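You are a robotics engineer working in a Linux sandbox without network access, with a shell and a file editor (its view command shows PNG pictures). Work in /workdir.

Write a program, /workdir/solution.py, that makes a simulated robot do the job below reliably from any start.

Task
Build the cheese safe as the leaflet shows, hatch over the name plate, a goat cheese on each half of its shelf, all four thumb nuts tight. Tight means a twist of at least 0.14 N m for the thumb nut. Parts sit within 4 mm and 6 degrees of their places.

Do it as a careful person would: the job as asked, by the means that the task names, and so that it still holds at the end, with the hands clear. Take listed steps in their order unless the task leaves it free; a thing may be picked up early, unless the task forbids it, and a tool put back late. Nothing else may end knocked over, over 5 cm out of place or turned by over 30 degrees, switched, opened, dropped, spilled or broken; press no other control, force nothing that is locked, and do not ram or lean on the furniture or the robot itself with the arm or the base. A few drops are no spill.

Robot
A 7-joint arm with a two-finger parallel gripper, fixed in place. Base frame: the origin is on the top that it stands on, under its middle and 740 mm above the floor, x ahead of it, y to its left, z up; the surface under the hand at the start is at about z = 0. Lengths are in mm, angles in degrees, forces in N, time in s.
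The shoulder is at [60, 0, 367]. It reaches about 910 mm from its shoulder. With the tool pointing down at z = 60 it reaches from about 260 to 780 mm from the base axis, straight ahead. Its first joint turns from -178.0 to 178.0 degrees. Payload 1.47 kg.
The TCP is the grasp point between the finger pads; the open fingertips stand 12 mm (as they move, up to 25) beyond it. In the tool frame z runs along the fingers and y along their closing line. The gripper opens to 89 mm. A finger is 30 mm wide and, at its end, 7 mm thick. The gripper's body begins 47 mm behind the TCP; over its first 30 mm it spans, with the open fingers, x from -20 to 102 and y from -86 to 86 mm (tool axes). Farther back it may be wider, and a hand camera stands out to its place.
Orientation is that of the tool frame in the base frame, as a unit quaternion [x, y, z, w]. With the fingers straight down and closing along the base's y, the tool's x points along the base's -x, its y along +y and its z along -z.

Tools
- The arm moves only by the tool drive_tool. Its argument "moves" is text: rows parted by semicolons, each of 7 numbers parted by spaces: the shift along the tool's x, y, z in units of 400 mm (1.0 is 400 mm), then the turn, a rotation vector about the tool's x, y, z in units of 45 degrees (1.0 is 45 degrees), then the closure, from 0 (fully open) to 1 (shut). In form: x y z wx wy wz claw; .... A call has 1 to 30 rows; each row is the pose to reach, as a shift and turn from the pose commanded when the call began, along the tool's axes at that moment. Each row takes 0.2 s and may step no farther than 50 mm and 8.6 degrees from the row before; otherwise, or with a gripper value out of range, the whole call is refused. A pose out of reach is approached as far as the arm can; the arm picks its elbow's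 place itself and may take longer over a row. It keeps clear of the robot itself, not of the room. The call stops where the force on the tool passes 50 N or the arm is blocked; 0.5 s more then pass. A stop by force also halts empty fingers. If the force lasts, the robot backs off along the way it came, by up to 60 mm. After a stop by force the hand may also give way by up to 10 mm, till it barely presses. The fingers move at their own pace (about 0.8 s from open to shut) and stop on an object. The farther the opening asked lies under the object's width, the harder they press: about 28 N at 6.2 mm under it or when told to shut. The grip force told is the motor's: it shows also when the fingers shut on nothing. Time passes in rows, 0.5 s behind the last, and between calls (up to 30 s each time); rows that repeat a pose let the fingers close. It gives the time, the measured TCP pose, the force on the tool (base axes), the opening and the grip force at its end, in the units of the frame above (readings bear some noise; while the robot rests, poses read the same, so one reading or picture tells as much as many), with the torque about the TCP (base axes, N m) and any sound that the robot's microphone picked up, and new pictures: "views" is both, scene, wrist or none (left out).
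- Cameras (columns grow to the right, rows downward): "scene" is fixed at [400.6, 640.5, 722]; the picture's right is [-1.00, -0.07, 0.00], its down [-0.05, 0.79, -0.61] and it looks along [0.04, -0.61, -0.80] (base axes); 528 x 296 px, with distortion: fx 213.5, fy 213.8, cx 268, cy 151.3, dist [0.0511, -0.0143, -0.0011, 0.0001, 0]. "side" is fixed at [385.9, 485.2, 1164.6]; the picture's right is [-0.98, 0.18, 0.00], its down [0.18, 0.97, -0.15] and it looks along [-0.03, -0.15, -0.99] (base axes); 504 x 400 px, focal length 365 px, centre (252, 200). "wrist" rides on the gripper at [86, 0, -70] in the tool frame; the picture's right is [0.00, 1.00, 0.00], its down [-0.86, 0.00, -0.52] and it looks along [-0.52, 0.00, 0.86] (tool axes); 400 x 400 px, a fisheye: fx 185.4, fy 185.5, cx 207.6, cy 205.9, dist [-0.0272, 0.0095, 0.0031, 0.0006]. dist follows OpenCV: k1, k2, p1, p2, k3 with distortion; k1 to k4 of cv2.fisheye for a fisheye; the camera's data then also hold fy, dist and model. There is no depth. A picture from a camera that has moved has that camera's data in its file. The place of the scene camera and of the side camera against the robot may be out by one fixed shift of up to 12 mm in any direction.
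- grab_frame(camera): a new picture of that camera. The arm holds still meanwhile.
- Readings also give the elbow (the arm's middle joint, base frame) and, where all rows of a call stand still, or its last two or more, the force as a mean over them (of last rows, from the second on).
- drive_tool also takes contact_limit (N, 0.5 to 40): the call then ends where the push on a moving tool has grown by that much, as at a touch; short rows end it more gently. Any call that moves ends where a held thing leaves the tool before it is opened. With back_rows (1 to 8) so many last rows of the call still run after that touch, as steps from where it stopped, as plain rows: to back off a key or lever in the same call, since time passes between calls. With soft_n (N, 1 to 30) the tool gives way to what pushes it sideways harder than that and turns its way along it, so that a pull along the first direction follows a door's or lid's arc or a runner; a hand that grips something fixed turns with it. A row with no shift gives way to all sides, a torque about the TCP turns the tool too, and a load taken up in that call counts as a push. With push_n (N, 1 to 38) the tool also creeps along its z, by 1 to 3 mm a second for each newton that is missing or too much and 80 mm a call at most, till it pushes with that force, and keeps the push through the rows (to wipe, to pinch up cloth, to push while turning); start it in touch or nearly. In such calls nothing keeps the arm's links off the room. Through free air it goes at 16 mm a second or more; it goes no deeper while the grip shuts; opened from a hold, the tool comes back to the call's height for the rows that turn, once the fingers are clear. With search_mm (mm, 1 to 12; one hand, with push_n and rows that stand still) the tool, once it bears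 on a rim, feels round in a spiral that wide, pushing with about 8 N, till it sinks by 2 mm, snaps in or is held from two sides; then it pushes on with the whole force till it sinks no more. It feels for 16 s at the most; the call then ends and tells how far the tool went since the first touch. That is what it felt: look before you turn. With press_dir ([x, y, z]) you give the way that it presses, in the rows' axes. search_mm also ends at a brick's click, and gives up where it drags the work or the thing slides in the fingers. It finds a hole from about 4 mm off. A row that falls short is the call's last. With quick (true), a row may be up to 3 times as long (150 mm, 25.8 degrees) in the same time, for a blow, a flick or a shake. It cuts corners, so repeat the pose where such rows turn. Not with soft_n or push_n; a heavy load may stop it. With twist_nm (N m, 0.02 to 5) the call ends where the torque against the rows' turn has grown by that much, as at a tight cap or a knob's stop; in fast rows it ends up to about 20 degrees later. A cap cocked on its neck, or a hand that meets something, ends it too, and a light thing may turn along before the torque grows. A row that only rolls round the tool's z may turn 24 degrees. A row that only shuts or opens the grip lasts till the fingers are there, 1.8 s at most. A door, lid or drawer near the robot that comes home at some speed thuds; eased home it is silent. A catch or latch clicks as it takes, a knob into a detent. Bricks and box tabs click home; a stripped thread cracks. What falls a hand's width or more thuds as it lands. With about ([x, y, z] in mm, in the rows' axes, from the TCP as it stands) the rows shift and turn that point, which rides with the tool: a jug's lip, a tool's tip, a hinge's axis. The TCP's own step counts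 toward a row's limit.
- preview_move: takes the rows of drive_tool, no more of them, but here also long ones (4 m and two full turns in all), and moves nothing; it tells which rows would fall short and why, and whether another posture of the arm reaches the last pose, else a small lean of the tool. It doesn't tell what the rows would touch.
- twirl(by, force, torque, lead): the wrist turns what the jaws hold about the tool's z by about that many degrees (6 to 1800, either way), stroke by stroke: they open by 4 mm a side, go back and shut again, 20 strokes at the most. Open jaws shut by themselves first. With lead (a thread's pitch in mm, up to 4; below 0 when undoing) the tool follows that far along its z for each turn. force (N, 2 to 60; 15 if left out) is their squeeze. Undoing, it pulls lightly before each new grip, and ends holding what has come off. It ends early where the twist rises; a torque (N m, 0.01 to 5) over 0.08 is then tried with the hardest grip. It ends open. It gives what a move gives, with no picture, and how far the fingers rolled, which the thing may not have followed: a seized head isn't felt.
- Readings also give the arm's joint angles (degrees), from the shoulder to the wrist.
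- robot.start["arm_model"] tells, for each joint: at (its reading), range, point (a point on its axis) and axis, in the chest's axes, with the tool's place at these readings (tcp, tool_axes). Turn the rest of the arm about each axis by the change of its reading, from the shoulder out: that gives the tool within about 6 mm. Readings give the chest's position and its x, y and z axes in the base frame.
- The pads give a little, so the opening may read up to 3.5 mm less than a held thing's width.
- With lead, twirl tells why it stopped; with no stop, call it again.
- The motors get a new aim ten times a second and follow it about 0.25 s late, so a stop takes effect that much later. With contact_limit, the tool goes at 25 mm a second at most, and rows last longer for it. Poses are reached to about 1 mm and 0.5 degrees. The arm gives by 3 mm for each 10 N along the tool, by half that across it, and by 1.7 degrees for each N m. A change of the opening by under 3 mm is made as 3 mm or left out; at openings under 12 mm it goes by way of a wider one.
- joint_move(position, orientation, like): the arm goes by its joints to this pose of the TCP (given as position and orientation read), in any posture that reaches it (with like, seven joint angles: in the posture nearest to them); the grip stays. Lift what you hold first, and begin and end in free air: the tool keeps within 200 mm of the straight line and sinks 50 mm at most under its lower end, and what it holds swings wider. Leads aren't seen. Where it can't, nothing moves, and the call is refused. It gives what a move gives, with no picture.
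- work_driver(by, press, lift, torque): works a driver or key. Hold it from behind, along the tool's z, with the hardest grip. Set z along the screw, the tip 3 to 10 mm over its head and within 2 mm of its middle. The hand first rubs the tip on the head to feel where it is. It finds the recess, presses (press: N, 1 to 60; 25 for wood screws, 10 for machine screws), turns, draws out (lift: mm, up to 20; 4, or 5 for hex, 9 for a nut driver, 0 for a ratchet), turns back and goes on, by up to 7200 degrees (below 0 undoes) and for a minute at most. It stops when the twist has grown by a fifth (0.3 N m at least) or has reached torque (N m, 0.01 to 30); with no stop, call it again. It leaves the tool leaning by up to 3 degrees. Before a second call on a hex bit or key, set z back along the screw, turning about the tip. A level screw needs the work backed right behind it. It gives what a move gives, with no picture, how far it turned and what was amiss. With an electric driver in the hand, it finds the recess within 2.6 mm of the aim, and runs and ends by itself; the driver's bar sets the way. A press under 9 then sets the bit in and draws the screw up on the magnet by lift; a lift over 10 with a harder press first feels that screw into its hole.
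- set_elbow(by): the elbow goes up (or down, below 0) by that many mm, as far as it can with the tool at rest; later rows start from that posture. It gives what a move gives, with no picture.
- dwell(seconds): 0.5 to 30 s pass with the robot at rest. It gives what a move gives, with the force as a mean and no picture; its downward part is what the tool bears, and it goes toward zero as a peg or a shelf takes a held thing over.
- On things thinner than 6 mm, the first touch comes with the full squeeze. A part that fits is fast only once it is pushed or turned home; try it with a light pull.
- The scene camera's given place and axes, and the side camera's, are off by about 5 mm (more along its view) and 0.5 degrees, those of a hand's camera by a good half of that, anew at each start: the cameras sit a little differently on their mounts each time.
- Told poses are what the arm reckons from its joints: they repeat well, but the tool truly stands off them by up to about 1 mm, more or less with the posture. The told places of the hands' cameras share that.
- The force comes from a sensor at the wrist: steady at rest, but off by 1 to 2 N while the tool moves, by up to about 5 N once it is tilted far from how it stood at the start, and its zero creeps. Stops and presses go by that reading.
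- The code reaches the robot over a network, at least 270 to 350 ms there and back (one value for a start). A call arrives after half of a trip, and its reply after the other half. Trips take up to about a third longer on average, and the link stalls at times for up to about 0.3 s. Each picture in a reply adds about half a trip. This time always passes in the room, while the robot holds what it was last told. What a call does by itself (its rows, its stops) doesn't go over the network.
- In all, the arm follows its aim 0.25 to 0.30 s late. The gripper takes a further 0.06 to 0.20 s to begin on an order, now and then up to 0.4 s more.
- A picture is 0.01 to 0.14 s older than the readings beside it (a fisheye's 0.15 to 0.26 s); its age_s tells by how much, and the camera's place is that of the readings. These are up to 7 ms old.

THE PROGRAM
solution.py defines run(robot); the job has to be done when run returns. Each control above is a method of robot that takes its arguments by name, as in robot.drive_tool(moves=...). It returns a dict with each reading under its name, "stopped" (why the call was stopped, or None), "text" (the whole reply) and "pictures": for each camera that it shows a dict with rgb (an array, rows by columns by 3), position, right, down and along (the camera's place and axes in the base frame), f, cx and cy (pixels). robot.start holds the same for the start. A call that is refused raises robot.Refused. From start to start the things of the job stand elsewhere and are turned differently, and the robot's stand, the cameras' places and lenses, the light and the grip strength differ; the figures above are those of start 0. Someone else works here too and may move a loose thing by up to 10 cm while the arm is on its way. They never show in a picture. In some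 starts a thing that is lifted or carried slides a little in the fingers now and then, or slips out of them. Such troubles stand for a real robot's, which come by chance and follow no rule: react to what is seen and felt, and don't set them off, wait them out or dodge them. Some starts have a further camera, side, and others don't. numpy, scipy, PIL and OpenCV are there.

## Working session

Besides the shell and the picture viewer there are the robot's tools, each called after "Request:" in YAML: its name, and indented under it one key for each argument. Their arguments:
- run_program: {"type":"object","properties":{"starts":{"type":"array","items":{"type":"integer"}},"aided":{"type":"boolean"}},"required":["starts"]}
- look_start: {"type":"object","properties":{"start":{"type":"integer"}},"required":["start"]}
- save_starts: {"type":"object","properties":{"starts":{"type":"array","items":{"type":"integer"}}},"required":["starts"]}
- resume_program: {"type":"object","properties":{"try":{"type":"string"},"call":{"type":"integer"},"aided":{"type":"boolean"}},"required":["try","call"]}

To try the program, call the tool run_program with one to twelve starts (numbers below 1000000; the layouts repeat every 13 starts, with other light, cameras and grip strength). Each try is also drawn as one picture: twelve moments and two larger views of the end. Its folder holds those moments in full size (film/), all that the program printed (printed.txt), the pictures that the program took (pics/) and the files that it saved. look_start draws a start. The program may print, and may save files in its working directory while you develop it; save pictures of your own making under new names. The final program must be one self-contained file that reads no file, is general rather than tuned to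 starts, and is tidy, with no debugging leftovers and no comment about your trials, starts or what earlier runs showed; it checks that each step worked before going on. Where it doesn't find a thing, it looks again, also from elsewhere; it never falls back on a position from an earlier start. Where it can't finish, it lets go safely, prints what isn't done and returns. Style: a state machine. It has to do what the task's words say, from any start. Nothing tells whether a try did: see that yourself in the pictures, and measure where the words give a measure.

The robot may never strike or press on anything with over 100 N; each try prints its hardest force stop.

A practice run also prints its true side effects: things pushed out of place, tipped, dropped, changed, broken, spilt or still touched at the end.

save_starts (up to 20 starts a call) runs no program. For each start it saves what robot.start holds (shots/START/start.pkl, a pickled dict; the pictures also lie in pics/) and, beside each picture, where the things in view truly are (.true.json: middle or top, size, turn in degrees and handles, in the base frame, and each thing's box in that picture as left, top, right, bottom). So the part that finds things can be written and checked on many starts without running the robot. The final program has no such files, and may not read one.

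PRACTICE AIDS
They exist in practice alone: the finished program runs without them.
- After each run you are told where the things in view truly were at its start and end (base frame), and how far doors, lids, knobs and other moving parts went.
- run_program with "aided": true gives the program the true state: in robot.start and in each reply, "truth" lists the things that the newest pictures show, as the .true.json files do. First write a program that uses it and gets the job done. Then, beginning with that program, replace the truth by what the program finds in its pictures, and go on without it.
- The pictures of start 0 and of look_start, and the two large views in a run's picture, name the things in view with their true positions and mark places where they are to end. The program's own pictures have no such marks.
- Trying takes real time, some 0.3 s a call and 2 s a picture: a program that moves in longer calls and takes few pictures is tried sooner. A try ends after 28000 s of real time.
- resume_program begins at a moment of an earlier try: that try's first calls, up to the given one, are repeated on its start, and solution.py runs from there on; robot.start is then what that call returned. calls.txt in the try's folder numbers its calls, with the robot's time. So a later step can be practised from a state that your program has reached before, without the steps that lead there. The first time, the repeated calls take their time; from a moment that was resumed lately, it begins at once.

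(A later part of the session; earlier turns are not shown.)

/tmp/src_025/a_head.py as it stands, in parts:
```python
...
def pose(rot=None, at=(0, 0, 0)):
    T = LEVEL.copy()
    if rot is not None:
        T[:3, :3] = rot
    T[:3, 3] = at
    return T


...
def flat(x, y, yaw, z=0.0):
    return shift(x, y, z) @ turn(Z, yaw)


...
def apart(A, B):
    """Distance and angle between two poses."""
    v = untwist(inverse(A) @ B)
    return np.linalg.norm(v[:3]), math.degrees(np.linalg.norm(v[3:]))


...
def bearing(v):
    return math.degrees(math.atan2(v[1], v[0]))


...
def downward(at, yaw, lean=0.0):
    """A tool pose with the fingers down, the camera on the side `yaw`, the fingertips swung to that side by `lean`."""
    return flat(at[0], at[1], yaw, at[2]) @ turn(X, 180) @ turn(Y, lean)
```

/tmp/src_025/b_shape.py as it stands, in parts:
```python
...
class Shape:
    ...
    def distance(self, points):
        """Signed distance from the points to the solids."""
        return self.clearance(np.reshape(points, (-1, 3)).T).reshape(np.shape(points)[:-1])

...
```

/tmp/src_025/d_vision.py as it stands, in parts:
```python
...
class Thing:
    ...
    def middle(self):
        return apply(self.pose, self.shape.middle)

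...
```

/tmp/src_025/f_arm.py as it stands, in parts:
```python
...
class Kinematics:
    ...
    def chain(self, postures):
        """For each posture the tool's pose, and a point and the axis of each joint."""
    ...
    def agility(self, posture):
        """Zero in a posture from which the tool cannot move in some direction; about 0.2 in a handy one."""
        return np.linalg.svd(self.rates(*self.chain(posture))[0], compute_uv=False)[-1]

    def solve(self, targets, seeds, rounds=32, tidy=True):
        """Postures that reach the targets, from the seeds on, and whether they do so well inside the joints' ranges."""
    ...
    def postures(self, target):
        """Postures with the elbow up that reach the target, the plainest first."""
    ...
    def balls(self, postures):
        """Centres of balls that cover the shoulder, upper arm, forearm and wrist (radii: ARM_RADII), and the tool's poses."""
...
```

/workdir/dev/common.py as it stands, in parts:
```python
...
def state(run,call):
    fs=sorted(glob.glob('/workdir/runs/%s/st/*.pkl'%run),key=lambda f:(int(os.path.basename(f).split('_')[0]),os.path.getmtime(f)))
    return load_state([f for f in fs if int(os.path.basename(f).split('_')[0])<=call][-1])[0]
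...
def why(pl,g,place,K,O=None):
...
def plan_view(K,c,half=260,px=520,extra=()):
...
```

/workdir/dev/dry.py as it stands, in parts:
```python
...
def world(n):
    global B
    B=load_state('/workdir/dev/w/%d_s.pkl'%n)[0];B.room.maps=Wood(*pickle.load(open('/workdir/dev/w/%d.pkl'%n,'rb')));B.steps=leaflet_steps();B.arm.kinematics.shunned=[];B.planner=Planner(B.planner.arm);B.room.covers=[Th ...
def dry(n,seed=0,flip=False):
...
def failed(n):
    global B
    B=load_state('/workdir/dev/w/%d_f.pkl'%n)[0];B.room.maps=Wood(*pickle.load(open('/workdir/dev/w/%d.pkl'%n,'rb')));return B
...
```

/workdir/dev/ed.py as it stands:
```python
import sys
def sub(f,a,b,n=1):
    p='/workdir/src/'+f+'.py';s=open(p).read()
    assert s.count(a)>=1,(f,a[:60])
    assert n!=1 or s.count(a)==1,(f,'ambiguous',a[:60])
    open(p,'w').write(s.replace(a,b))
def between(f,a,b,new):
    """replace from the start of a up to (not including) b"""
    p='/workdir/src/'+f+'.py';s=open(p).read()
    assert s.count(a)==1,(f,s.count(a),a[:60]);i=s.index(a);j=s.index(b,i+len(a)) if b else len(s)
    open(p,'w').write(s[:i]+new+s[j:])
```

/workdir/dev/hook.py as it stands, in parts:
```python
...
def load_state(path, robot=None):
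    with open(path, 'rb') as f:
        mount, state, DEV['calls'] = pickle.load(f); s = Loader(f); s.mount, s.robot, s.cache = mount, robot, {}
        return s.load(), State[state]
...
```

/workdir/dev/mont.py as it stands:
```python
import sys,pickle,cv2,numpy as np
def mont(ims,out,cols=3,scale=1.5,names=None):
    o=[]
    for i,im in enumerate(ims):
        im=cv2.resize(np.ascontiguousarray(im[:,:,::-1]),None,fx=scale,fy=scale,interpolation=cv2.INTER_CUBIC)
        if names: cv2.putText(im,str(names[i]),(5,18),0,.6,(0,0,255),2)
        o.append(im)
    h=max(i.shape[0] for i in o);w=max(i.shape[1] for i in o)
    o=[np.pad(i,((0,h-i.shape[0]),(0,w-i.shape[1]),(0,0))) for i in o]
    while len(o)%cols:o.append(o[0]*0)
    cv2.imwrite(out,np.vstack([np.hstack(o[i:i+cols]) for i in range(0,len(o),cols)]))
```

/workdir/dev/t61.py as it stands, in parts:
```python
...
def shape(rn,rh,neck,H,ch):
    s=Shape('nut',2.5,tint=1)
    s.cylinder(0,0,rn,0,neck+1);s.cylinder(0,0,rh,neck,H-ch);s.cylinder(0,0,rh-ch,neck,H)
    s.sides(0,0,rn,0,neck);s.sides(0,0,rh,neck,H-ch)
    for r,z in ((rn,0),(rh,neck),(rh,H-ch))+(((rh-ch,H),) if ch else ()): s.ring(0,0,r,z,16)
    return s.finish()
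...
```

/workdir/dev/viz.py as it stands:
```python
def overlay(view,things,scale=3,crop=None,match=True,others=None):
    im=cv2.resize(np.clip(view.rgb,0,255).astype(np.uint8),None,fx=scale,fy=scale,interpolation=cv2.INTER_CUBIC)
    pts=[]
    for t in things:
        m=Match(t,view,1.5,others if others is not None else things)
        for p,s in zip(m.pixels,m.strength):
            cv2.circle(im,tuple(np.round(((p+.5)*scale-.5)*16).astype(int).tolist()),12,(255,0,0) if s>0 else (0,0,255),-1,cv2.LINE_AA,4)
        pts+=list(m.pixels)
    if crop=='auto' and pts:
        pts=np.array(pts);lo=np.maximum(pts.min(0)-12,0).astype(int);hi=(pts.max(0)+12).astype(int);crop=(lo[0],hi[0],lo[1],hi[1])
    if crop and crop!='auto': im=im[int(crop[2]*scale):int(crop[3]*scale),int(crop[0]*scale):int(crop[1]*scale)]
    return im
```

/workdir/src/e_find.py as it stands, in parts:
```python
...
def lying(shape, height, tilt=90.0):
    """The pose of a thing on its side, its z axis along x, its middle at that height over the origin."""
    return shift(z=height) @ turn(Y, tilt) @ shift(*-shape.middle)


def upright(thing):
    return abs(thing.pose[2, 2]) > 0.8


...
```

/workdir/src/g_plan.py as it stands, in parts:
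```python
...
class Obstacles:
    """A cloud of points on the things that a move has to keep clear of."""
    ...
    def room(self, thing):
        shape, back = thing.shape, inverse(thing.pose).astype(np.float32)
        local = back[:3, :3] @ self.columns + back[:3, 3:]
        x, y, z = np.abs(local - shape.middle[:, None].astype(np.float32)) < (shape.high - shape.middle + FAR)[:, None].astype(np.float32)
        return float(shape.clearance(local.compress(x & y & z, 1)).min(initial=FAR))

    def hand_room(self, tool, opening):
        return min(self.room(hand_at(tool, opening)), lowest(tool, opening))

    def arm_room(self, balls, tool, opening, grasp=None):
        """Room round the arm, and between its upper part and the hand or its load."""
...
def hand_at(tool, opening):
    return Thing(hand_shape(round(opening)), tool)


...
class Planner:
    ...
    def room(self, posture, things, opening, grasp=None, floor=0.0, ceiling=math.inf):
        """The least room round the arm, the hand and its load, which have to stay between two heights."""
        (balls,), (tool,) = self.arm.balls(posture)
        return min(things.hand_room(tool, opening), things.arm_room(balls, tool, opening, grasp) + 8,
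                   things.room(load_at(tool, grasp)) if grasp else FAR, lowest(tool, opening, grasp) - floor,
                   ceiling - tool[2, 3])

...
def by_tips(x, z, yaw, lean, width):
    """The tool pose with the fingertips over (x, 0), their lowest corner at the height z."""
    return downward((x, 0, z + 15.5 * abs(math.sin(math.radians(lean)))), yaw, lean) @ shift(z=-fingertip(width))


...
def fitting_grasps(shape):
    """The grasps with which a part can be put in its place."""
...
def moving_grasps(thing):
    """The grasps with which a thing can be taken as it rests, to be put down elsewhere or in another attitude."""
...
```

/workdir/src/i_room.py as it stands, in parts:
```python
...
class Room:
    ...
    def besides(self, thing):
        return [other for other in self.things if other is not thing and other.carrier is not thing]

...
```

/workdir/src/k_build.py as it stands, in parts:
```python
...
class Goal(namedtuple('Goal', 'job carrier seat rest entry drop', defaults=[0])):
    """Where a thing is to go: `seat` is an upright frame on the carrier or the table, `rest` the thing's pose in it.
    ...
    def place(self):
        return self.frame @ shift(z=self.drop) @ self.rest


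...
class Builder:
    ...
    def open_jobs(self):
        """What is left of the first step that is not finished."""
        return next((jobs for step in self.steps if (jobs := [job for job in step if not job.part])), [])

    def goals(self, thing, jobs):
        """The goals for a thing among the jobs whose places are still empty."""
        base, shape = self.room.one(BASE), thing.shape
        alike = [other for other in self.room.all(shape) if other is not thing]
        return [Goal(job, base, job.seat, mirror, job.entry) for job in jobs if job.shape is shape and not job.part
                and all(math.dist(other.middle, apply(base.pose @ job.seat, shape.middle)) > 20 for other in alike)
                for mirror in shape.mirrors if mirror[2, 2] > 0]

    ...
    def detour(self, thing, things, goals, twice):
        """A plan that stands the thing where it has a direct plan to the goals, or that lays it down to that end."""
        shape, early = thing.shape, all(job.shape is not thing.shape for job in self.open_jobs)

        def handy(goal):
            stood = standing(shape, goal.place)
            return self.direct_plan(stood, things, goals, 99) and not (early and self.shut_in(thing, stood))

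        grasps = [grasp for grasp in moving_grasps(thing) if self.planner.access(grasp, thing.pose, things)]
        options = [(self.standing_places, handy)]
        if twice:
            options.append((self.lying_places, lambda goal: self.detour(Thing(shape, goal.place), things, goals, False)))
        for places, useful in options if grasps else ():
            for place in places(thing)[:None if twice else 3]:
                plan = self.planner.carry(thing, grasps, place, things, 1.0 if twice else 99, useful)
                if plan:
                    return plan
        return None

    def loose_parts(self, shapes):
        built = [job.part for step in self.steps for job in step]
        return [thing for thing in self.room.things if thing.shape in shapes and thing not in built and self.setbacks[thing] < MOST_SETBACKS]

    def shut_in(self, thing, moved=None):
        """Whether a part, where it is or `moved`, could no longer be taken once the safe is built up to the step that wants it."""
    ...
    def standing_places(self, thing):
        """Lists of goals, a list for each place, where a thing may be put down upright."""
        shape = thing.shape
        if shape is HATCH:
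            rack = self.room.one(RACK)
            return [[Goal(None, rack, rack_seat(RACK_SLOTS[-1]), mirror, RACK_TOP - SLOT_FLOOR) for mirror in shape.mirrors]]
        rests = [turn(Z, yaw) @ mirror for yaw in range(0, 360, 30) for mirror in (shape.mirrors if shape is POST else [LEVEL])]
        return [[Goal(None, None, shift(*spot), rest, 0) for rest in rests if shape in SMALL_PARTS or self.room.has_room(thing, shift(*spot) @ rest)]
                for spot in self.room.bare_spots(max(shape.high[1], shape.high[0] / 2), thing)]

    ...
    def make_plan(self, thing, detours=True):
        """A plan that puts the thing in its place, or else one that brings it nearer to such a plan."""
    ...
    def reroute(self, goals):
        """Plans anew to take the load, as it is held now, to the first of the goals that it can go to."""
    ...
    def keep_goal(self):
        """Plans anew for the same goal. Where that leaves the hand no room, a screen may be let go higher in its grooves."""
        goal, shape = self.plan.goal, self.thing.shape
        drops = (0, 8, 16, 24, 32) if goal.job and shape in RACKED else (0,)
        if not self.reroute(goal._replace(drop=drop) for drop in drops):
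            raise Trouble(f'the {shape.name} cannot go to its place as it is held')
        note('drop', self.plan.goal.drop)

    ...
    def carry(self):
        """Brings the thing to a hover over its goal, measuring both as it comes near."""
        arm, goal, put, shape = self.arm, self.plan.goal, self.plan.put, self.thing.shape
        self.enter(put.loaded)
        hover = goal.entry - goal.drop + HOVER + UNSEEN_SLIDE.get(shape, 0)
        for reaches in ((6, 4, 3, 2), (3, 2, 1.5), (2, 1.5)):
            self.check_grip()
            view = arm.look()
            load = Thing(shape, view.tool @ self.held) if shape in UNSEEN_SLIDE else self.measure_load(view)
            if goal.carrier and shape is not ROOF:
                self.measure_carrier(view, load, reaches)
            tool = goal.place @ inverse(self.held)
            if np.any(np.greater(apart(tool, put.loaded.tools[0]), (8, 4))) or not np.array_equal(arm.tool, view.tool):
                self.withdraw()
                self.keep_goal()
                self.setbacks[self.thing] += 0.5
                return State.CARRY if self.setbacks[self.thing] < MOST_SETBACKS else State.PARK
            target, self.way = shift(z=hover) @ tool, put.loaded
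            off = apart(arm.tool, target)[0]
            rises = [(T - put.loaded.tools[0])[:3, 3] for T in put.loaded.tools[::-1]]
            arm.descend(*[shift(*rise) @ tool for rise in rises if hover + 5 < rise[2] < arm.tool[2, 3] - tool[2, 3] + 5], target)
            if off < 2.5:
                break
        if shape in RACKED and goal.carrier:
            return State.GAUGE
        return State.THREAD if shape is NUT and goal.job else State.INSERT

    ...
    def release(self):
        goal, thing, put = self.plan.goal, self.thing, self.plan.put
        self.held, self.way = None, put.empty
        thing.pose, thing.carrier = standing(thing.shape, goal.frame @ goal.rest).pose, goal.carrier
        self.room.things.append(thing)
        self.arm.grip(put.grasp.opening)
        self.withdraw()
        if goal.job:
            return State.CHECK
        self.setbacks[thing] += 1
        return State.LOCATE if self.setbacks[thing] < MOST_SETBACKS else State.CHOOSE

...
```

```bash
cd /workdir; cat > /tmp/e3.py <<'E'
exec(open('/workdir/dev/ed.py').read())
sub('k_build',"""            self.keep_goal()
        return State.INSERT
""","""            self.keep_goal()
        return State.CARRY if apart(held, self.held)[1] > 3.5 else State.INSERT
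""")
E
python /tmp/e3.py; for r in 68 74 71 75; do echo == $r; grep -n -B1 "cannot go to its place" runs/025_start$r/trace.txt | head -6 | cut -c1-100; done; grep -n "plan nut None\|plan shelf None\|plan long screen None" runs/025_start67/trace.txt runs/025_start73/trace.txt | head -8 | cut -c1-130
cat > dev/t78.py <<'E'
exec(open('/workdir/dev/common.py').read())
import re
for run in ('025_start68','025_start74','025_start71','025_start75'):
    t=open('/workdir/runs/%s/trace.txt'%run).read()
    for c in re.findall(r'cannot go to its place as it is held\nRECOVER call (\d+)',t)[:2]:
        b=load_state('/workdir/runs/%s/st/%s_RECOVER.pkl'%(run,c))[0]
        b.plan=b.plan._replace(goal=Goal(*b.plan.goal[:5]));t0=time.time()
        try: b.keep_goal()
        except Trouble as e: print(e)
        P=b.standing_places(b.thing);t1=time.time()
        print(run,c,b.plan.goal.job and b.plan.goal.job.name,[len(p) for p in P],b.reroute(itertools.chain(*P)),b.plan.goal.place[:3,3],round(t1-t0,1),round(time.time()-t1,1))
E
python dev/t78.py
```

```text
== 68
285-  [991] gauge (-4.52 0 -6.59 -0 4.73 0)
286:gauge: the long screen cannot go to its place as it is held
--
289-  [996] carrier 0.86 (0.61 0.78 0.12 -0.03 -0.03 0)
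290:carry: the long screen cannot go to its place as it is held
--
== 74
138-  [457] gauge (8.79 0 -5.05 0 -7.9 -0)
139:gauge: the short screen cannot go to its place as it is held
--
142-  [462] carrier 0.76 (0.21 -0.42 -0.13 -0.05 0.01 -0.06)
143:carry: the short screen cannot go to its place as it is held
--
== 71
252-  [1066] gauge (5.91 -0 -2.86 0 -5.37 -0)
253:gauge: the short screen cannot go to its place as it is held
--
256-  [1071] carrier 0.79 (0.15 0.13 -0.14 0.07 0.02 0.01)
257:carry: the short screen cannot go to its place as it is held
--
== 75
139-  [466] gauge (-0.04 0 0.69 -0 0.04 -0)
140:gauge: the short screen cannot go to its place as it is held
runs/025_start67/trace.txt:41:  [141] plan nut None cost 6.0 (-17.73 0 13 127.27 -0.01 127.27) (80 446 9)
runs/025_start67/trace.txt:52:  [180] plan nut None cost 5.1 (-22.19 0 30.07 159.66 -0.01 83.11) (80 460 0)
runs/025_start67/trace.txt:63:  [222] plan nut None cost 0.6 (0 0 38.53 180 0 -0) (80 460 0)
runs/025_start67/trace.txt:74:  [262] plan nut None cost 0.6 (-0 0 38.53 180 -0 0.01) (80 460 0)
runs/025_start67/trace.txt:85:  [302] plan nut None cost 0.6 (-0 0 38.53 180 -0 0.01) (80 460 0)
runs/025_start67/trace.txt:96:  [342] plan nut None cost 0.6 (-0 -0 38.53 -180 0 -0.01) (80 460 0)
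runs/025_start67/trace.txt:107:  [381] plan nut None cost 0.6 (-0 0 38.53 179.99 -0 0.01) (80 460 0)
runs/025_start67/trace.txt:118:  [420] plan nut None cost 0.6 (-0 0 38.53 179.99 -0 0.01) (80 460 0)
the long screen cannot go to its place as it is held
025_start68 991 None [8, 6, 8, 8, 10, 12, 8, 12] True [-20. 400.   0.] 0.2 0.0
the long screen cannot go to its place as it is held
025_start68 996 None [8, 6, 8, 8, 10, 12, 8, 12] True [-20. 400.   0.] 0.2 0.0
  [457] drop 24
025_start74 457 lower right screen [12, 12, 12, 12, 12, 12, 12, 12] True [460. 200.   0.] 0.2 0.0
  [462] drop 24
025_start74 462 lower right screen [12, 12, 12, 12, 12, 12, 12, 12] True [460. 200.   0.] 0.2 0.0
  [1066] drop 24
025_start71 1066 lower left screen [12, 12, 12, 12, 12, 12, 12, 12] True [100. 460.   0.] 0.3 0.0
  [1071] drop 24
025_start71 1071 lower left screen [12, 12, 12, 12, 12, 12, 12, 12] True [100. 460.   0.] 0.2 0.0
  [466] drop 8
025_start75 466 lower left screen [12, 12, 12, 12, 12, 12, 12, 12] True [-100.  420.    0.] 0.2 0.0
```

```bash
cd /workdir; cat > dev/t79.py <<'E'
exec(open('/workdir/dev/common.py').read())
def show(b,th):
    t0=time.time();p=b.make_plan(th);print(th.shape.name,th.middle.round(),p and (p.goal.job and p.goal.job.name,p.goal.place[:3,3].round(),round(p.cost,1)),round(time.time()-t0,1),flush=True);return p
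for c in (141,180,222):
    b=load_state('/workdir/runs/025_start67/st/%d_GRASP.pkl'%c)[0];print(c,b.shut_in(b.thing),end=' ');show(b,b.thing)
print(b.room.one(BASE).pose[:2,3])
for run,c in (('025_start69',1511),('025_start69',1518),('025_start65',1775)):
    b=state(run,c)
    for th in b.loose_parts([NUT]): show(b,th)
b=state('025_start73',10000)
import re
t=open('/workdir/runs/025_start73/trace.txt').read();print([l[:100] for l in t.split('\n') if 'plan' in l and 'None' in l][:6])
E
timeout 560 python dev/t79.py
```

```text
141 True nut [448. 136.  10.] (None, array([ 80., 446.,   9.]), np.float64(6.0)) 4.0
180 False nut [ 74. 461.   9.] (None, array([ 80., 460.,   0.]), np.float64(5.1)) 1.5
222 False nut [ 79. 461.  14.] (None, array([ 80., 460.,   0.]), np.float64(0.6)) 2.4
[427.66 -19.38]
nut [477. 391.   9.] (None, array([-100.,  406.,    9.]), np.float64(5.0)) 11.4
nut [652. 325.   9.] (None, array([410., -50.,   9.]), np.float64(5.0)) 10.5
nut [471. 337.   9.] (None, array([-110.,  410.,    9.]), np.float64(4.9)) 11.3
nut [477. 391.   9.] (None, array([-100.,  406.,    9.]), np.float64(5.0)) 10.4
nut [653. 326.   9.] (None, array([410., -30.,   9.]), np.float64(4.8)) 10.8
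nut [471. 337.   9.] (None, array([-110.,  410.,    9.]), np.float64(4.9)) 10.4
['  [592] plan shelf None cost 4.4 (10.36 0 31.02 173.03 -0 -49.61) (240 -280 0)']
```

```bash
cd /workdir; cat > /tmp/e4.py <<'E'
exec(open('/workdir/dev/ed.py').read())
sub('k_build',"    def goals(self, thing, jobs):",'''    def wanted(self, thing):
        return any(job.shape is thing.shape for job in self.open_jobs)

    def goals(self, thing, jobs):''')
sub('k_build',"        shape, early = thing.shape, all(job.shape is not thing.shape for job in self.open_jobs)\n","        shape = thing.shape\n")
sub('k_build',"and not (early and self.shut_in(thing, stood))","and (self.wanted(thing) or not self.shut_in(thing, stood))")
sub('k_build',"return State.LOCATE if self.setbacks[thing] < MOST_SETBACKS else State.CHOOSE","return State.LOCATE if self.wanted(thing) and self.setbacks[thing] < MOST_SETBACKS else State.CHOOSE")
E
python /tmp/e4.py; export OMP_NUM_THREADS=1; (python dev/dry.py 1 0 3 4 5 6 7 > /tmp/dryA.txt 2>&1 &); (python dev/dry.py 2,0,1 8 9 10 11 12 > /tmp/dryB.txt 2>&1 &) ; sleep 420; cat /tmp/dryA.txt /tmp/dryB.txt
```

```text
no part of this step can be taken
1 cpu 168 >post13.6 post1.1 post2.1 >post3.8 post2.7 >post3.4 post9.1 shor2.9 shor6.8 long5.9 shel1.9 chee3.8 chee4.2 shor0.7 shor1.8 >long1.5 long1.9 roof1.5 >nut4.3 >nut6.8 nut0.9 cent295 roll335 >nut4.3 >nut6.8 nut1.4 cent295 roll330 >nut4.1 >nut4.1 nut2.0 cent295 roll330 LEFT ['back left nut']
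0 cpu 70 post9.4 post3.6 post5.2 post1.2 shor2.3 shor3.1 long3.3 shel6.0 chee3.1 chee2.2 shor0.4 shor0.8 >long2.5 long2.4 roof0.0 >nut4.7 nut0.6 cent270 roll335 >nut4.0 nut0.6 cent235 roll330 >nut4.8 nut0.9 cent285 roll335 >nut5.3 nut1.5 cent290 roll330 hatc2.8 LEFT []
3 cpu 122 post1.1 post1.5 post3.2 >post3.0 post4.6 shor2.5 shor6.6 long3.1 shel1.2 chee3.4 chee3.0 shor0.3 shor1.5 >long1.9 long1.4 roof0.5 >nut4.9 nut1.2 cent235 roll335 >nut4.4 nut1.0 cent275 roll330 >nut4.6 nut2.1 cent275 roll335 >nut4.8 nut4.8 cent170 roll115 hatc1.9 LEFT []
2 cpu 73 post1.9 post1.1 post1.1 post1.7 shor2.2 shor2.7 long3.1 shel2.5 chee1.7 chee1.8 shor0.3 shor0.5 >long2.2 long1.1 roof0.0 >nut4.3 >nut6.7 nut0.9 cent315 roll330 >nut4.2 >nut6.0 nut0.5 cent290 roll330 >nut4.8 nut1.2 cent275 roll330 >nut4.8 nut1.2 cent275 roll330 hatc1.3 LEFT []
8 cpu 84 post1.1 post1.2 post1.3 post2.9 shor2.3 shor2.7 long3.7 >shel6.9 shel2.9 chee2.0 chee2.3 shor0.3 shor0.3 >long1.5 long0.9 roof0.3 >nut4.6 nut0.5 cent270 roll330 >nut4.2 nut0.8 cent215 roll330 >nut4.4 >nut3.9 nut0.9 cent280 roll330 >nut5.0 nut2.2 cent280 roll335 hatc1.3 LEFT []
9 cpu 80 post3.6 post3.1 post2.0 post2.5 shor2.1 shor2.4 long3.0 >shel6.5 shel0.6 chee2.9 chee2.1 shor0.3 shor0.4 >long1.3 long0.4 roof0.4 >nut4.2 nut1.1 cent75 roll335 >nut4.0 nut1.1 cent75 roll330 >nut5.0 nut1.2 cent75 roll330 >nut4.1 >nut4.0 nut0.9 cent290 roll330 hatc1.3 LEFT []
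10 cpu 130 post1.1 post1.1 post1.3 post2.4 shor2.3 shor4.4 long3.5 >shel6.0 shel0.8 chee2.7 chee2.5 shor0.4 shor0.5 >long2.2 long0.5 roof0.8 >nut5.3 >nut6.0 nut1.0 cent215 roll330 >nut4.4 >nut5.0 nut1.0 cent250 roll330 >nut3.9 nut0.9 cent305 roll330 >nut4.8 nut1.0 cent295 roll335 hatc1.2 LEFT []
```

```bash
cd /workdir; cat > dev/t80.py <<'E'
exec(open('/workdir/dev/dry.py').read())
b=failed(1);base=b.room.one(BASE);print(base.pose[:3,3],bearing(base.pose[:3,0]))
j=b.open_jobs[0];P=base.pose@j.seat;print(P[:3,3])
K=b.room.things;O=Obstacles(K)
print(Counter(why(b.planner,g,P,K,O) for g in fitting_grasps(NUT)))
k=b.arm.kinematics
for yaw in range(0,360,60):
    tool=P@downward((0,0,32),yaw)
    rng=np.random.default_rng(0);S=rng.uniform(k.low+8,k.high-8,(300,7));q,g=k.solve(tool,S,60);q=q[g]
    R=np.array([O.arm_room(bl,tool,34) for bl in k.balls(q)[0]]) if len(q) else []
    print(yaw,len(q),round(O.hand_room(tool,34),1))
    kept=[]
    for i in np.argsort(-R):
        if all(np.abs(q[i][:6]-o[:6]).max()>40 for o in kept) and len(kept)<5: kept.append(q[i]);print('    ',q[i].round(),round(R[i],1),round(k.agility(q[i]),3))
from PIL import Image
Image.fromarray(plan_view(K,(300,0),520,700)).save('/workdir/v/a.png')
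E
OMP_NUM_THREADS=1 python dev/t80.py; cat /tmp/dryA.txt /tmp/dryB.txt | grep -o "^[0-9]* cpu\|LEFT.*" | paste - -
```

```text
[292.93 -54.13  -0.23] 47.83726498655738
[186.37 -79.1  174.67]
Counter({'arm': 8, 'stand': 2, 'ok': 2})
0 56 8.7
     [ -65.  -25.   24.  161. -166.  -43.   78.] 20.1 0.301
     [ -1. -25. -23. 161. 166. -43. 121.] 12.1 0.302
     [  95.   31. -143.  162. -155.  -46.   62.] 6.0 0.292
     [-156.   32.  141.  163.  153.  -47.  142.] -4.4 0.294
     [-106.  -44.   48.  165. -140.  -55.   39.] -4.7 0.32
60 50 8.7
     [ -0. -25. -23. 161. 166. -43.  61.] 11.4 0.302
     [ -65.  -25.   23.  161. -166.  -43.   18.] 8.5 0.301
     [  95.   31. -143.  162. -155.  -46.    2.] 2.2 0.292
     [-108.  -46.   49.  166. -139.  -56.  -23.] -4.9 0.323
     [-156.   32.  141.  163.  153.  -47.   81.] -6.3 0.294
120 61 -9.7
     [ -67.  -25.   25.  161. -164.  -43.  -44.] 12.7 0.299
     [  97.   30. -144.  162. -156.  -46.  -57.] 5.1 0.292
     [  0. -25. -23. 161. 166. -43.   1.] 1.8 0.301
     [-108.  -46.   49.  166. -139.  -56.  -83.] -3.2 0.323
     [ 63. -71. -58. 170. 125. -77.  67.] -7.8 0.331
180 55 8.7
     [ -62.  -24.   22.  161. -167.  -43. -100.] 21.9 0.303
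     [  0. -25. -23. 161. 166. -43. -58.] 11.4 0.301
     [  97.   30. -145.  162. -156.  -46. -116.] 7.3 0.292
     [-156.   32.  141.  163.  153.  -47.  -39.] -4.3 0.294
     [ 63. -71. -58. 170. 125. -77.   7.] -7.7 0.331
240 63 8.7
     [ -59.  -24.   20.  161. -168.  -42. -158.] 30.0 0.306
     [ 114.   25. -156.  161. -165.  -43. -163.] 24.5 0.3
     [  -1.  -25.  -22.  161.  166.  -43. -119.] 12.1 0.303
     [-104.  -43.   48.  165. -142.  -54.  161.] -2.6 0.316
     [  72.   46. -131.  166. -139.  -56.  157.] -5.2 0.324
300 49 8.7
     [ -61.  -24.   21.  161. -168.  -43.  141.] 19.3 0.305
     [  12.  -28.  -31.  162.  160.  -44. -169.] 16.4 0.293
     [  95.   31. -143.  162. -155.  -46.  122.] 4.5 0.293
     [-141.   41.  133.  165.  143.  -53. -143.] 1.1 0.313
     [-104.  -43.   47.  165. -142.  -54.  102.] 0.6 0.316
1 cpu	LEFT ['back left nut']
0 cpu	LEFT []
3 cpu	LEFT []
2 cpu	LEFT []
8 cpu	LEFT []
9 cpu	LEFT []
10 cpu	LEFT []
```

```bash
cd /workdir; cat > dev/t81.py <<'E'
exec(open('/workdir/dev/dry.py').read())
b=failed(1);base=b.room.one(BASE)
print([(t.middle.round(),upright(t)) for t in b.room.all(NUT)],b.arm.kinematics.shunned)
b2=world(1);print([(t.middle.round(),round(bearing(t.pose[:3,2]))) for t in b2.room.all(NUT)])
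b=failed(1)
have=[t for t in b.room.all(NUT)]
for t in b2.room.all(NUT):
    K=b.room.things;O=Obstacles(K)
    print(t.middle.round(),Counter(why(b.planner,g,t.pose,K,O) for g in moving_grasps(t)))
E
OMP_NUM_THREADS=1 python dev/t81.py
```

```text
[(array([399., -29., 189.]), np.True_), (array([307.,  54., 189.]), np.True_), (array([ 278., -162.,  189.]), np.True_)] []
[(array([688.,   2.,  10.]), -34), (array([416.,  57.,  10.]), 164), (array([470.,  20.,  10.]), -141), (array([168.,  20.,  10.]), 108)]
[688.   2.  10.] Counter({'ok': 31, 'table': 18, 'ik': 15, 'board': 2})
[416.  57.  10.] Counter({'ok': 19, 'table': 18, 'post': 17, 'roof': 8, 'short': 2, 'rack': 1, 'shelf': 1})
[470.  20.  10.] Counter({'ok': 23, 'table': 18, 'post': 14, 'base': 4, 'shelf': 4, 'board': 2, 'rack': 1})
[168.  20.  10.] Counter({'stand': 25, 'table': 18, 'long ': 7, 'roof': 6, 'post': 4, 'short': 3, 'shelf': 2, 'base': 1})
```

View /workdir/v/a.png

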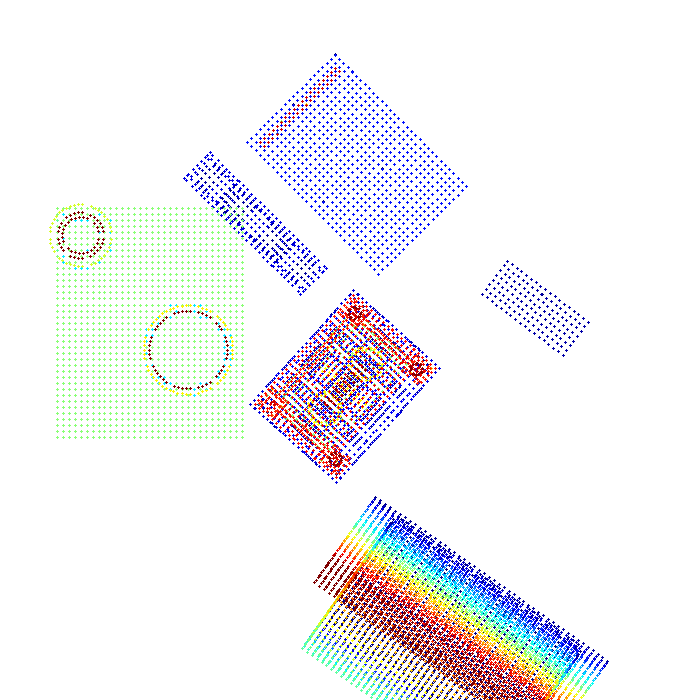

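```bash
cd /workdir; cat > dev/t82.py <<'E'
exec(open('/workdir/dev/dry.py').read())
b=world(1)
from PIL import Image
Image.fromarray(plan_view(b.room.things,(300,30),300,600)).save('/workdir/v/a.png')
print([(t.middle.round(),upright(t),round(bearing(t.pose[:3,2]))) for t in b.room.all(POST)])
t=b.room.all(NUT)[3];K=b.room.besides(t);O=Obstacles(K)
for yaw in range(0,360,45):
    t.pose=flat(168,20,yaw)@lying(NUT,9.5)
    print(yaw,Counter(why(b.planner,g,t.pose,K,O) for g in moving_grasps(t)))
E
OMP_NUM_THREADS=1 python dev/t82.py; ls runs | grep -E "start(1|14|27|40|53|66)$"; ls shots | head -30 | tr '\n' ' '
```

```text
[(array([241.,  55.,  15.]), np.False_, 48), (array([-86., 316.,  15.]), np.False_, 95), (array([ 41., 298.,  14.]), np.False_, 13), (array([207., 432.,  73.]), np.True_, 91)]
0 Counter({'stand': 32, 'table': 18, 'base': 12, 'post': 4})
45 Counter({'stand': 33, 'table': 18, 'post': 11, 'tray': 2, 'base': 2})
90 Counter({'stand': 34, 'table': 18, 'base': 12, 'post': 1, 'lift': 1})
135 Counter({'stand': 33, 'table': 18, 'post': 8, 'base': 6, 'tray': 1})
180 Counter({'stand': 32, 'table': 18, 'base': 12, 'post': 4})
225 Counter({'stand': 33, 'table': 18, 'post': 11, 'tray': 2, 'base': 2})
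270 Counter({'stand': 34, 'table': 18, 'base': 12, 'lift': 1, 'post': 1})
315 Counter({'stand': 33, 'table': 18, 'post': 8, 'base': 6, 'tray': 1})
006_start1
022_start27
023_start40
0 1 10 11 12 13 14 15 16 17 18 19 2 3 4 5 6 7 8 9 
```

View /workdir/v/a.png

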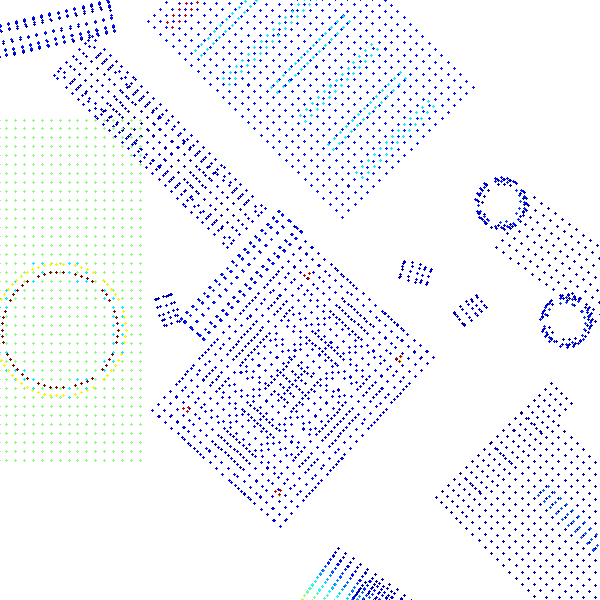

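```bash
cd /workdir; python - <<'E'
from PIL import Image
import glob
print(glob.glob('shots/1/pics/*'),glob.glob('shots/14/pics/*.png'))
ims=[Image.open(f) for f in sorted(glob.glob('shots/1/pics/*.png')+glob.glob('shots/14/pics/*.png')) if 'wrist' not in f]
print([i.size for i in ims])
W=Image.new('RGB',(1100,900))
for k,i in enumerate(ims[:1]): W.paste(i.crop((190,90,400,262)).resize((1050,860),Image.BICUBIC),(0,0))
W.save('v/b.png')
E
grep -h "leads nut\|refind nut" runs/022_start27/trace.txt runs/023_start40/trace.txt | cut -c1-200 | head -20
```

```text
['shots/1/pics/000_wrist.true.json', 'shots/1/pics/000_scene.png', 'shots/1/pics/000_side.true.json', 'shots/1/pics/000_wrist.json', 'shots/1/pics/000_scene.json', 'shots/1/pics/000_scene.true.json', 'shots/1/pics/000_wrist.png', 'shots/1/pics/000_side.json', 'shots/1/pics/000_side.png'] ['shots/14/pics/000_scene.png', 'shots/14/pics/000_wrist.png', 'shots/14/pics/000_side.png']
[(528, 296), (504, 400), (528, 296), (504, 400)]
  [64] leads nut ((0.32 (407 53 10)) (0.34 (680 0 10)) (0.31 (467 13 10)) (0.19 (165 15 10)) (0.13 (760 -482 10)) (0.07 (-115 -180 10)) (0.08 (95 -475 10)))
  [108] refind nut 0.54 (684.5 1.5 10.5) (29.9 133.6)
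  [116] refind nut 0.65 (413.1 57.1 8) (10 14)
  [120] refind nut 0.6 (469.1 19.7 9.1) (31.1 141.3)
  [129] refind nut 0.68 (166.2 21.2 10.4) (20.6 63.6)
  [542] refind nut 0.61 (684.7 1.6 10.9) (0.4 1.2)
  [580] refind nut 0.51 (99.7 440.2 14.2) (0.4 150)
```

View /workdir/v/b.png

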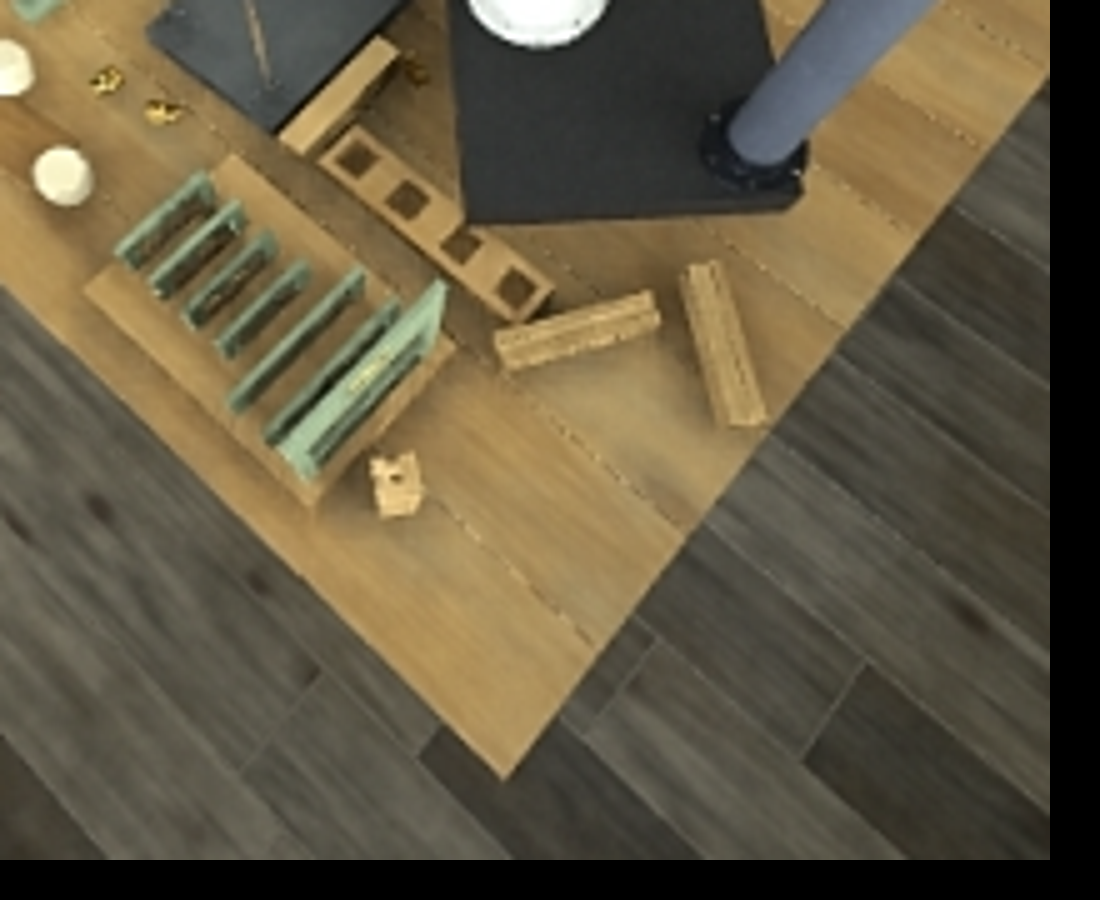

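```bash
cd /workdir; cat > dev/t82.py <<'E'
exec(open('/workdir/dev/dry.py').read())
b=world(1)
t=b.room.all(NUT)[3];K=[k for k in b.room.besides(t) if k is not b.room.all(POST)[0]];O=Obstacles(K)
for yaw in (70,90,100,108,120,135,288):
    t.pose=flat(166,21,yaw)@lying(NUT,9.5)
    G=moving_grasps(t);W=[why(b.planner,g,t.pose,K,O) for g in G]
    print(yaw,Counter(W))
    if yaw==108:
        for g,w in zip(G,W):
            T=t.pose@g.tool
            if g.width>20 and T[0,2]<0: print('   ',T[:3,2],T[:3,0],w,round(O.hand_room(T,g.opening),1))
E
OMP_NUM_THREADS=1 python dev/t82.py;  cat /tmp/dryA.txt /tmp/dryB.txt | grep -o "^[0-9]* cpu\|LEFT.*" | paste - -; grep -h "refind nut\|plan post" runs/022_start27/trace.txt runs/006_start1/trace.txt | cut -c1-150 | head
```

```text
70 Counter({'stand': 40, 'table': 18, 'tray': 2, 'ok': 2, 'arm': 2, 'base': 2})
90 Counter({'stand': 34, 'table': 18, 'base': 12, 'arm': 1, 'loaded': 1})
100 Counter({'stand': 31, 'table': 18, 'base': 16, 'arm': 1})
108 Counter({'stand': 32, 'table': 18, 'base': 15, 'arm': 1})
    [-0.  0. -1.] [-0.95 -0.31  0.  ] stand -13.3
    [-0.33 -0.11 -0.94] [-0.89 -0.29  0.34] stand -15.1
    [-0.55 -0.18 -0.82] [-0.78 -0.25  0.57] arm 4.0
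    [-0.67 -0.22 -0.71] [-0.67 -0.22  0.71] base -5.8
    [-0.78 -0.25 -0.57] [-0.55 -0.18  0.82] base -20.4
    [-0.89 -0.29 -0.34] [-0.33 -0.11  0.94] base -31.7
    [-0.33 -0.11 -0.94] [ 0.89  0.29 -0.34] base -4.4
    [-0.55 -0.18 -0.82] [ 0.78  0.25 -0.57] base -5.3
    [-0.67 -0.22 -0.71] [ 0.67  0.22 -0.71] table -15.8
    [-0.78 -0.25 -0.57] [ 0.55  0.18 -0.82] table -29.0
    [-0.89 -0.29 -0.34] [ 0.33  0.11 -0.94] table -60.2
120 Counter({'stand': 33, 'table': 18, 'base': 14, 'arm': 1})
135 Counter({'stand': 36, 'table': 18, 'base': 9, 'tray': 2, 'ok': 1})
288 Counter({'stand': 32, 'table': 18, 'base': 15, 'arm': 1})
1 cpu	LEFT ['back left nut']
0 cpu	LEFT []
3 cpu	LEFT []
2 cpu	LEFT []
8 cpu	LEFT []
9 cpu	LEFT []
10 cpu	LEFT []
11 cpu	LEFT []grep: runs/006_start1/trace.txt: No such file or directory
```

```bash
cd /workdir; ps aux | grep dry.py | head -3 | cut -c1-150; cat /tmp/dryA.txt | cut -c1-100 | tail -3; cat > dev/t83.py <<'E'
exec(open('/workdir/dev/dry.py').read())
b=world(1);k=b.arm.kinematics
t=b.room.all(NUT)[3];K=[k_ for k_ in b.room.besides(t) if k_ is not b.room.all(POST)[0]];O=Obstacles(K)
for yaw in (98,108,118):
  for side,leans in ((1,range(25,46,5)),(-1,range(10,36,5))):
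    for lean in leans:
      for op in (42,36):
        T=flat(166,21,yaw,9.5)@by_tips(0,-6.8,90*side,side*lean,28)
        if T[0,2]>0: print('wrong');continue
        h=O.hand_room(T,op)
        if h>0:
            P=k.postures(T);o=[]
            for q in P[:3]:
                bl=k.balls(q)[0][0];r=np.minimum(O.tree.query(bl[4:])[0],bl[4:,2])-ARM_RADII[4:]
                o.append((q.round().astype(int).tolist(),round(r.min()),round(O.arm_room(bl,T,op)),round((hand_at(T,op).distance(bl[:7])-ARM_RADII[:7]).min())))
            print(yaw,side,lean,op,round(h,1),o)
E
OMP_NUM_THREADS=1 python dev/t83.py
```

```text
agent    17326  0.0  0.0   4320  2672 ?        S    21:22   0:00 grep dry.py
1 cpu 168 >post13.6 post1.1 post2.1 >post3.8 post2.7 >post3.4 post9.1 shor2.9 shor6.8 long5.9 shel1.
0 cpu 70 post9.4 post3.6 post5.2 post1.2 shor2.3 shor3.1 long3.3 shel6.0 chee3.1 chee2.2 shor0.4 sho
3 cpu 122 post1.1 post1.5 post3.2 >post3.0 post4.6 shor2.5 shor6.6 long3.1 shel1.2 chee3.4 chee3.0 s
98 1 35 42 4.0 [([-42, 28, 37, 162, -39, 38, -151], -23, -23, 136), ([63, 29, -39, 162, 43, 40, 150], -23, -23, 136), ([-11, 21, 15, 164, -14, 31, -169], -23, -23, 144)]
98 1 35 36 3.4 [([-42, 28, 37, 162, -39, 38, -151], -23, -23, 136), ([63, 29, -39, 162, 43, 40, 150], -23, -23, 136), ([-11, 21, 15, 164, -14, 31, -169], -23, -23, 144)]
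98 -1 10 42 4.3 [([8, 26, -8, 159, -156, -5, 149], 26, 26, 146), ([10, 26, 9, 159, 156, -5, -145], 24, 24, 146)]
98 -1 10 36 3.6 [([8, 26, -8, 159, -156, -5, 149], 26, 26, 146), ([10, 26, 9, 159, 156, -5, -145], 24, 24, 146)]
98 -1 15 42 0.6 [([36, 17, -2, 175, 73, 7, -48], -2, -2, 144), ([-45, 20, 27, 173, -82, 16, 57], 3, 3, 136), ([4, 30, 13, 154, 158, -12, -150], 13, 13, 154)]
98 -1 15 36 0.6 [([36, 17, -2, 175, 73, 7, -48], -2, -2, 144), ([-45, 20, 27, 173, -82, 16, 57], 3, 3, 136), ([4, 30, 13, 154, 158, -12, -150], 13, 13, 154)]
108 1 35 42 4.0 [([66, 28, -37, 162, 37, 37, 151], -25, -25, 136), ([36, 21, -16, 164, 12, 31, 169], -25, -25, 144), ([-39, 29, 39, 162, -44, 41, -151], -25, -25, 136)]
108 1 35 36 3.4 [([66, 28, -37, 162, 37, 37, 151], -25, -25, 136), ([36, 21, -16, 164, 12, 31, 169], -25, -25, 144), ([-39, 29, 39, 162, -44, 41, -151], -25, -25, 136)]
108 -1 15 42 1.0 [([64, 20, -22, 174, 81, 14, -58], 3, 3, 138), ([21, 30, -14, 154, -158, -12, 148], 13, 13, 153), ([11, 30, 11, 154, 158, -12, -155], 13, 13, 152)]
108 -1 15 36 1.0 [([64, 20, -22, 174, 81, 14, -58], 3, 3, 138), ([21, 30, -14, 154, -158, -12, 148], 13, 13, 153), ([11, 30, 11, 154, 158, -12, -155], 13, 13, 152)]
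118 1 35 42 3.6 [([70, 28, -36, 163, 33, 35, 150], -8, -8, 136), ([42, 21, -17, 165, 8, 30, 168], -8, -8, 143), ([-15, 23, 25, 163, -34, 35, -162], -8, -8, 143)]
118 1 35 36 3.4 [([70, 28, -36, 163, 33, 35, 150], -8, -8, 136), ([42, 21, -17, 165, 8, 30, 168], -8, -8, 143), ([-15, 23, 25, 163, -34, 35, -162], -8, -8, 143)]
118 -1 20 42 1.7 [([-2, 15, 4, 175, -49, 13, 24], 10, 10, 151), ([-30, 18, 26, 173, -66, 20, 35], 15, 14, 141), ([64, 19, -24, 174, 54, 14, -44], 11, 10, 147)]
118 -1 20 36 1.8 [([-2, 15, 4, 175, -49, 13, 24], 10, 10, 151), ([-30, 18, 26, 173, -66, 20, 35], 15, 14, 141), ([64, 19, -24, 174, 54, 14, -44], 11, 10, 147)]
118 -1 25 42 4.2 [([12, 15, 0, 173, -22, 17, 7], 17, 17, 168), ([59, 18, -26, 172, 32, 19, -28], 17, 17, 160), ([-35, 22, 35, 169, -57, 28, 31], 17, 17, 150)]
118 -1 25 36 3.5 [([12, 15, 0, 173, -22, 17, 7], 17, 17, 168), ([59, 18, -26, 172, 32, 19, -28], 17, 17, 160), ([-35, 22, 35, 169, -57, 28, 31], 17, 17, 150)]
118 -1 30 42 4.1 [([16, 17, 0, 169, -14, 24, 3], 2, 2, 183), ([64, 22, -31, 168, 30, 27, -28], 2, 2, 170), ([-32, 24, 36, 166, -49, 34, 27], 2, 2, 162)]
118 -1 30 36 3.5 [([16, 17, 0, 169, -14, 24, 3], 2, 2, 183), ([64, 22, -31, 168, 30, 27, -28], 2, 2, 170), ([-32, 24, 36, 166, -49, 34, 27], 2, 2, 162)]
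```

```bash
cd /workdir; sed -n '/\[569\]/,$p' runs/024_start55/trace.txt | cut -c1-170 | head -70;  cat /tmp/dryA.txt /tmp/dryB.txt | grep -o "^[0-9]* cpu\|LEFT.*" | paste - - | tr '\n' ' '
```

```text
  [569] stopped twirl the twist at the wrist rose to the torque asked for
  [569] twirl (296.43 -146.42 207.32) (-59.3 -30.2 30.8 163.1 20 46.2 122.5) (0.6 -0.3 -0.2 0.05 0.1 -0.01) 6.58
  [571] twist 18.9 (-0.2 -0.1 0.2 0 -0.02 0.19)
RELEASE call 571 t 1354 cpu 125
CHECK call 573 t 1358 cpu 125
  [574] placed nut 0.62 (0.72 -0.38 -1.99 -0.34 -0.27 -0.07)
CHOOSE call 574 t 1358 cpu 125
LOCATE call 574 t 1358 cpu 126
  [581] refind nut 0.8 (458.8 271.4 9.7) (0.4 1)
  [581] plan nut None cost 5.1 (-22.19 0 30.07 159.66 -0 83.11) (440 180 0)
GRASP call 581 t 1371 cpu 128
  [586] last look 0.79 (0.3 0.8)
  [589] grip 19.6 27.4 (-0.6 0.2 2.4 0.04 0.05 -0.03)
CARRY call 591 t 1392 cpu 128
INSERT call 597 t 1404 cpu 128
  [614] rest True 0.9 (-0.4 0.3 2.9)
  [614] seat True height 0.9 (-0.03 -0.11 0.06 -0.17 0.03 -0.01) (-0.4 0.3 2.9)
RELEASE call 615 t 1424 cpu 128
LOCATE call 617 t 1428 cpu 128
  [623] refind nut 0.78 (440.2 181 14) (1 120)
  [623] plan nut front right nut cost 4.8 (0 0 32 173.87 46.59 0) (210 -57 176)
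GRASP call 623 t 1436 cpu 132
  [627] last look 0.84 (1.2 0)
  [629] centre 170
  [634] grip 19.6 28.1 (0 -0.2 0.2 0.03 -0.02 0)
CARRY call 636 t 1470 cpu 132
  [638] refused (12 -15 -8 139 57 19 50) (2 -27 -19 143 114 -11 105)
  [642] carrier 0.82 (-1 0.13 -1.03 0.06 0.15 -0.1)
  [644] carrier 0.83 (0.27 -0.1 0.22 0.06 0.09 0.07)
THREAD call 645 t 1486 cpu 133
  [646] pull 0.1
  [673] nut at True 7.14 (0.93 -0.9 6.7) (0 0) (0.25 -0.28) 115 5
  [675] pull 5.8
  [676] screw 7.13 (0.35 0.22 3.7) (0.02 0.07 0.02) (0.37 -0.44) True
  [678] pull 5.8
  [679] screw 6.96 (0.3 -1.27 3.6) (0.03 0.06 0.02) (0.44 -0.5) True
  [681] pull 2.5
  [682] screw 5.95 (0.21 -0.07 3.6) (0.01 0.01 0.01) (0.47 -0.53) True
  [683] pull 2.5
TIGHTEN call 685 t 1536 cpu 133
  [686] twirl (209.72 -56.98 209.92) (-7.8 -20.1 -10.7 158 175.4 -41.7 146.7) (0.6 -0.2 -0.2 0.02 0.1 0) 2.91
  [687] twirl (209.42 -56.88 206.92) (-8.4 -19.8 -9.8 158.4 175.3 -41 146.9) (0.8 -0.3 -0.2 0.05 0.14 0.01) 5.91
  [688] twirl (209.72 -56.56 203.92) (-7.4 -19.8 -10.1 158.9 174.7 -40.1 148.9) (0.5 -0.2 0 0.03 0.09 -0.01) 8.91
  [689] twirl (209.92 -56.65 200.82) (-7 -19.2 -10.3 159 174.6 -39.5 149.9) (0.4 -0.4 0.5 0.05 0.06 0.01) 12.01
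  [691] twist 18.9 (1.1 -0.1 -2.8 -0.02 -0.01 0.02)
  [692] twist 18.9 (-2.3 1.2 -2.5 -0.02 0 0.02)
  [693] twist 18.9 (-0.4 0.5 -3.7 -0.01 0.03 0.02)
  [694] twist 18.9 (0.1 0.2 -3.6 -0.02 0 0.02)
  [695] twist 18.9 (0.2 0.2 -3.5 -0.04 0 0.03)
  [696] twist 18.9 (0.4 0 -3.8 -0.01 0.01 0.03)
  [697] twist 18.9 (0.3 0 -3.7 -0.02 -0.01 0.02)
  [698] twist 18.9 (0.3 0 -3.9 -0.03 -0.01 0.02)
tighten: the nut does not get tight
RECOVER call 698 t 1810 cpu 133
1 cpu	LEFT ['back left nut'] 0 cpu	LEFT [] 3 cpu	LEFT [] 4 cpu	LEFT [] 2 cpu	LEFT [] 8 cpu	LEFT [] 9 cpu	LEFT [] 10 cpu	LEFT [] 11 cpu	LEFT [] 12 cpu	LEFT [] 
```

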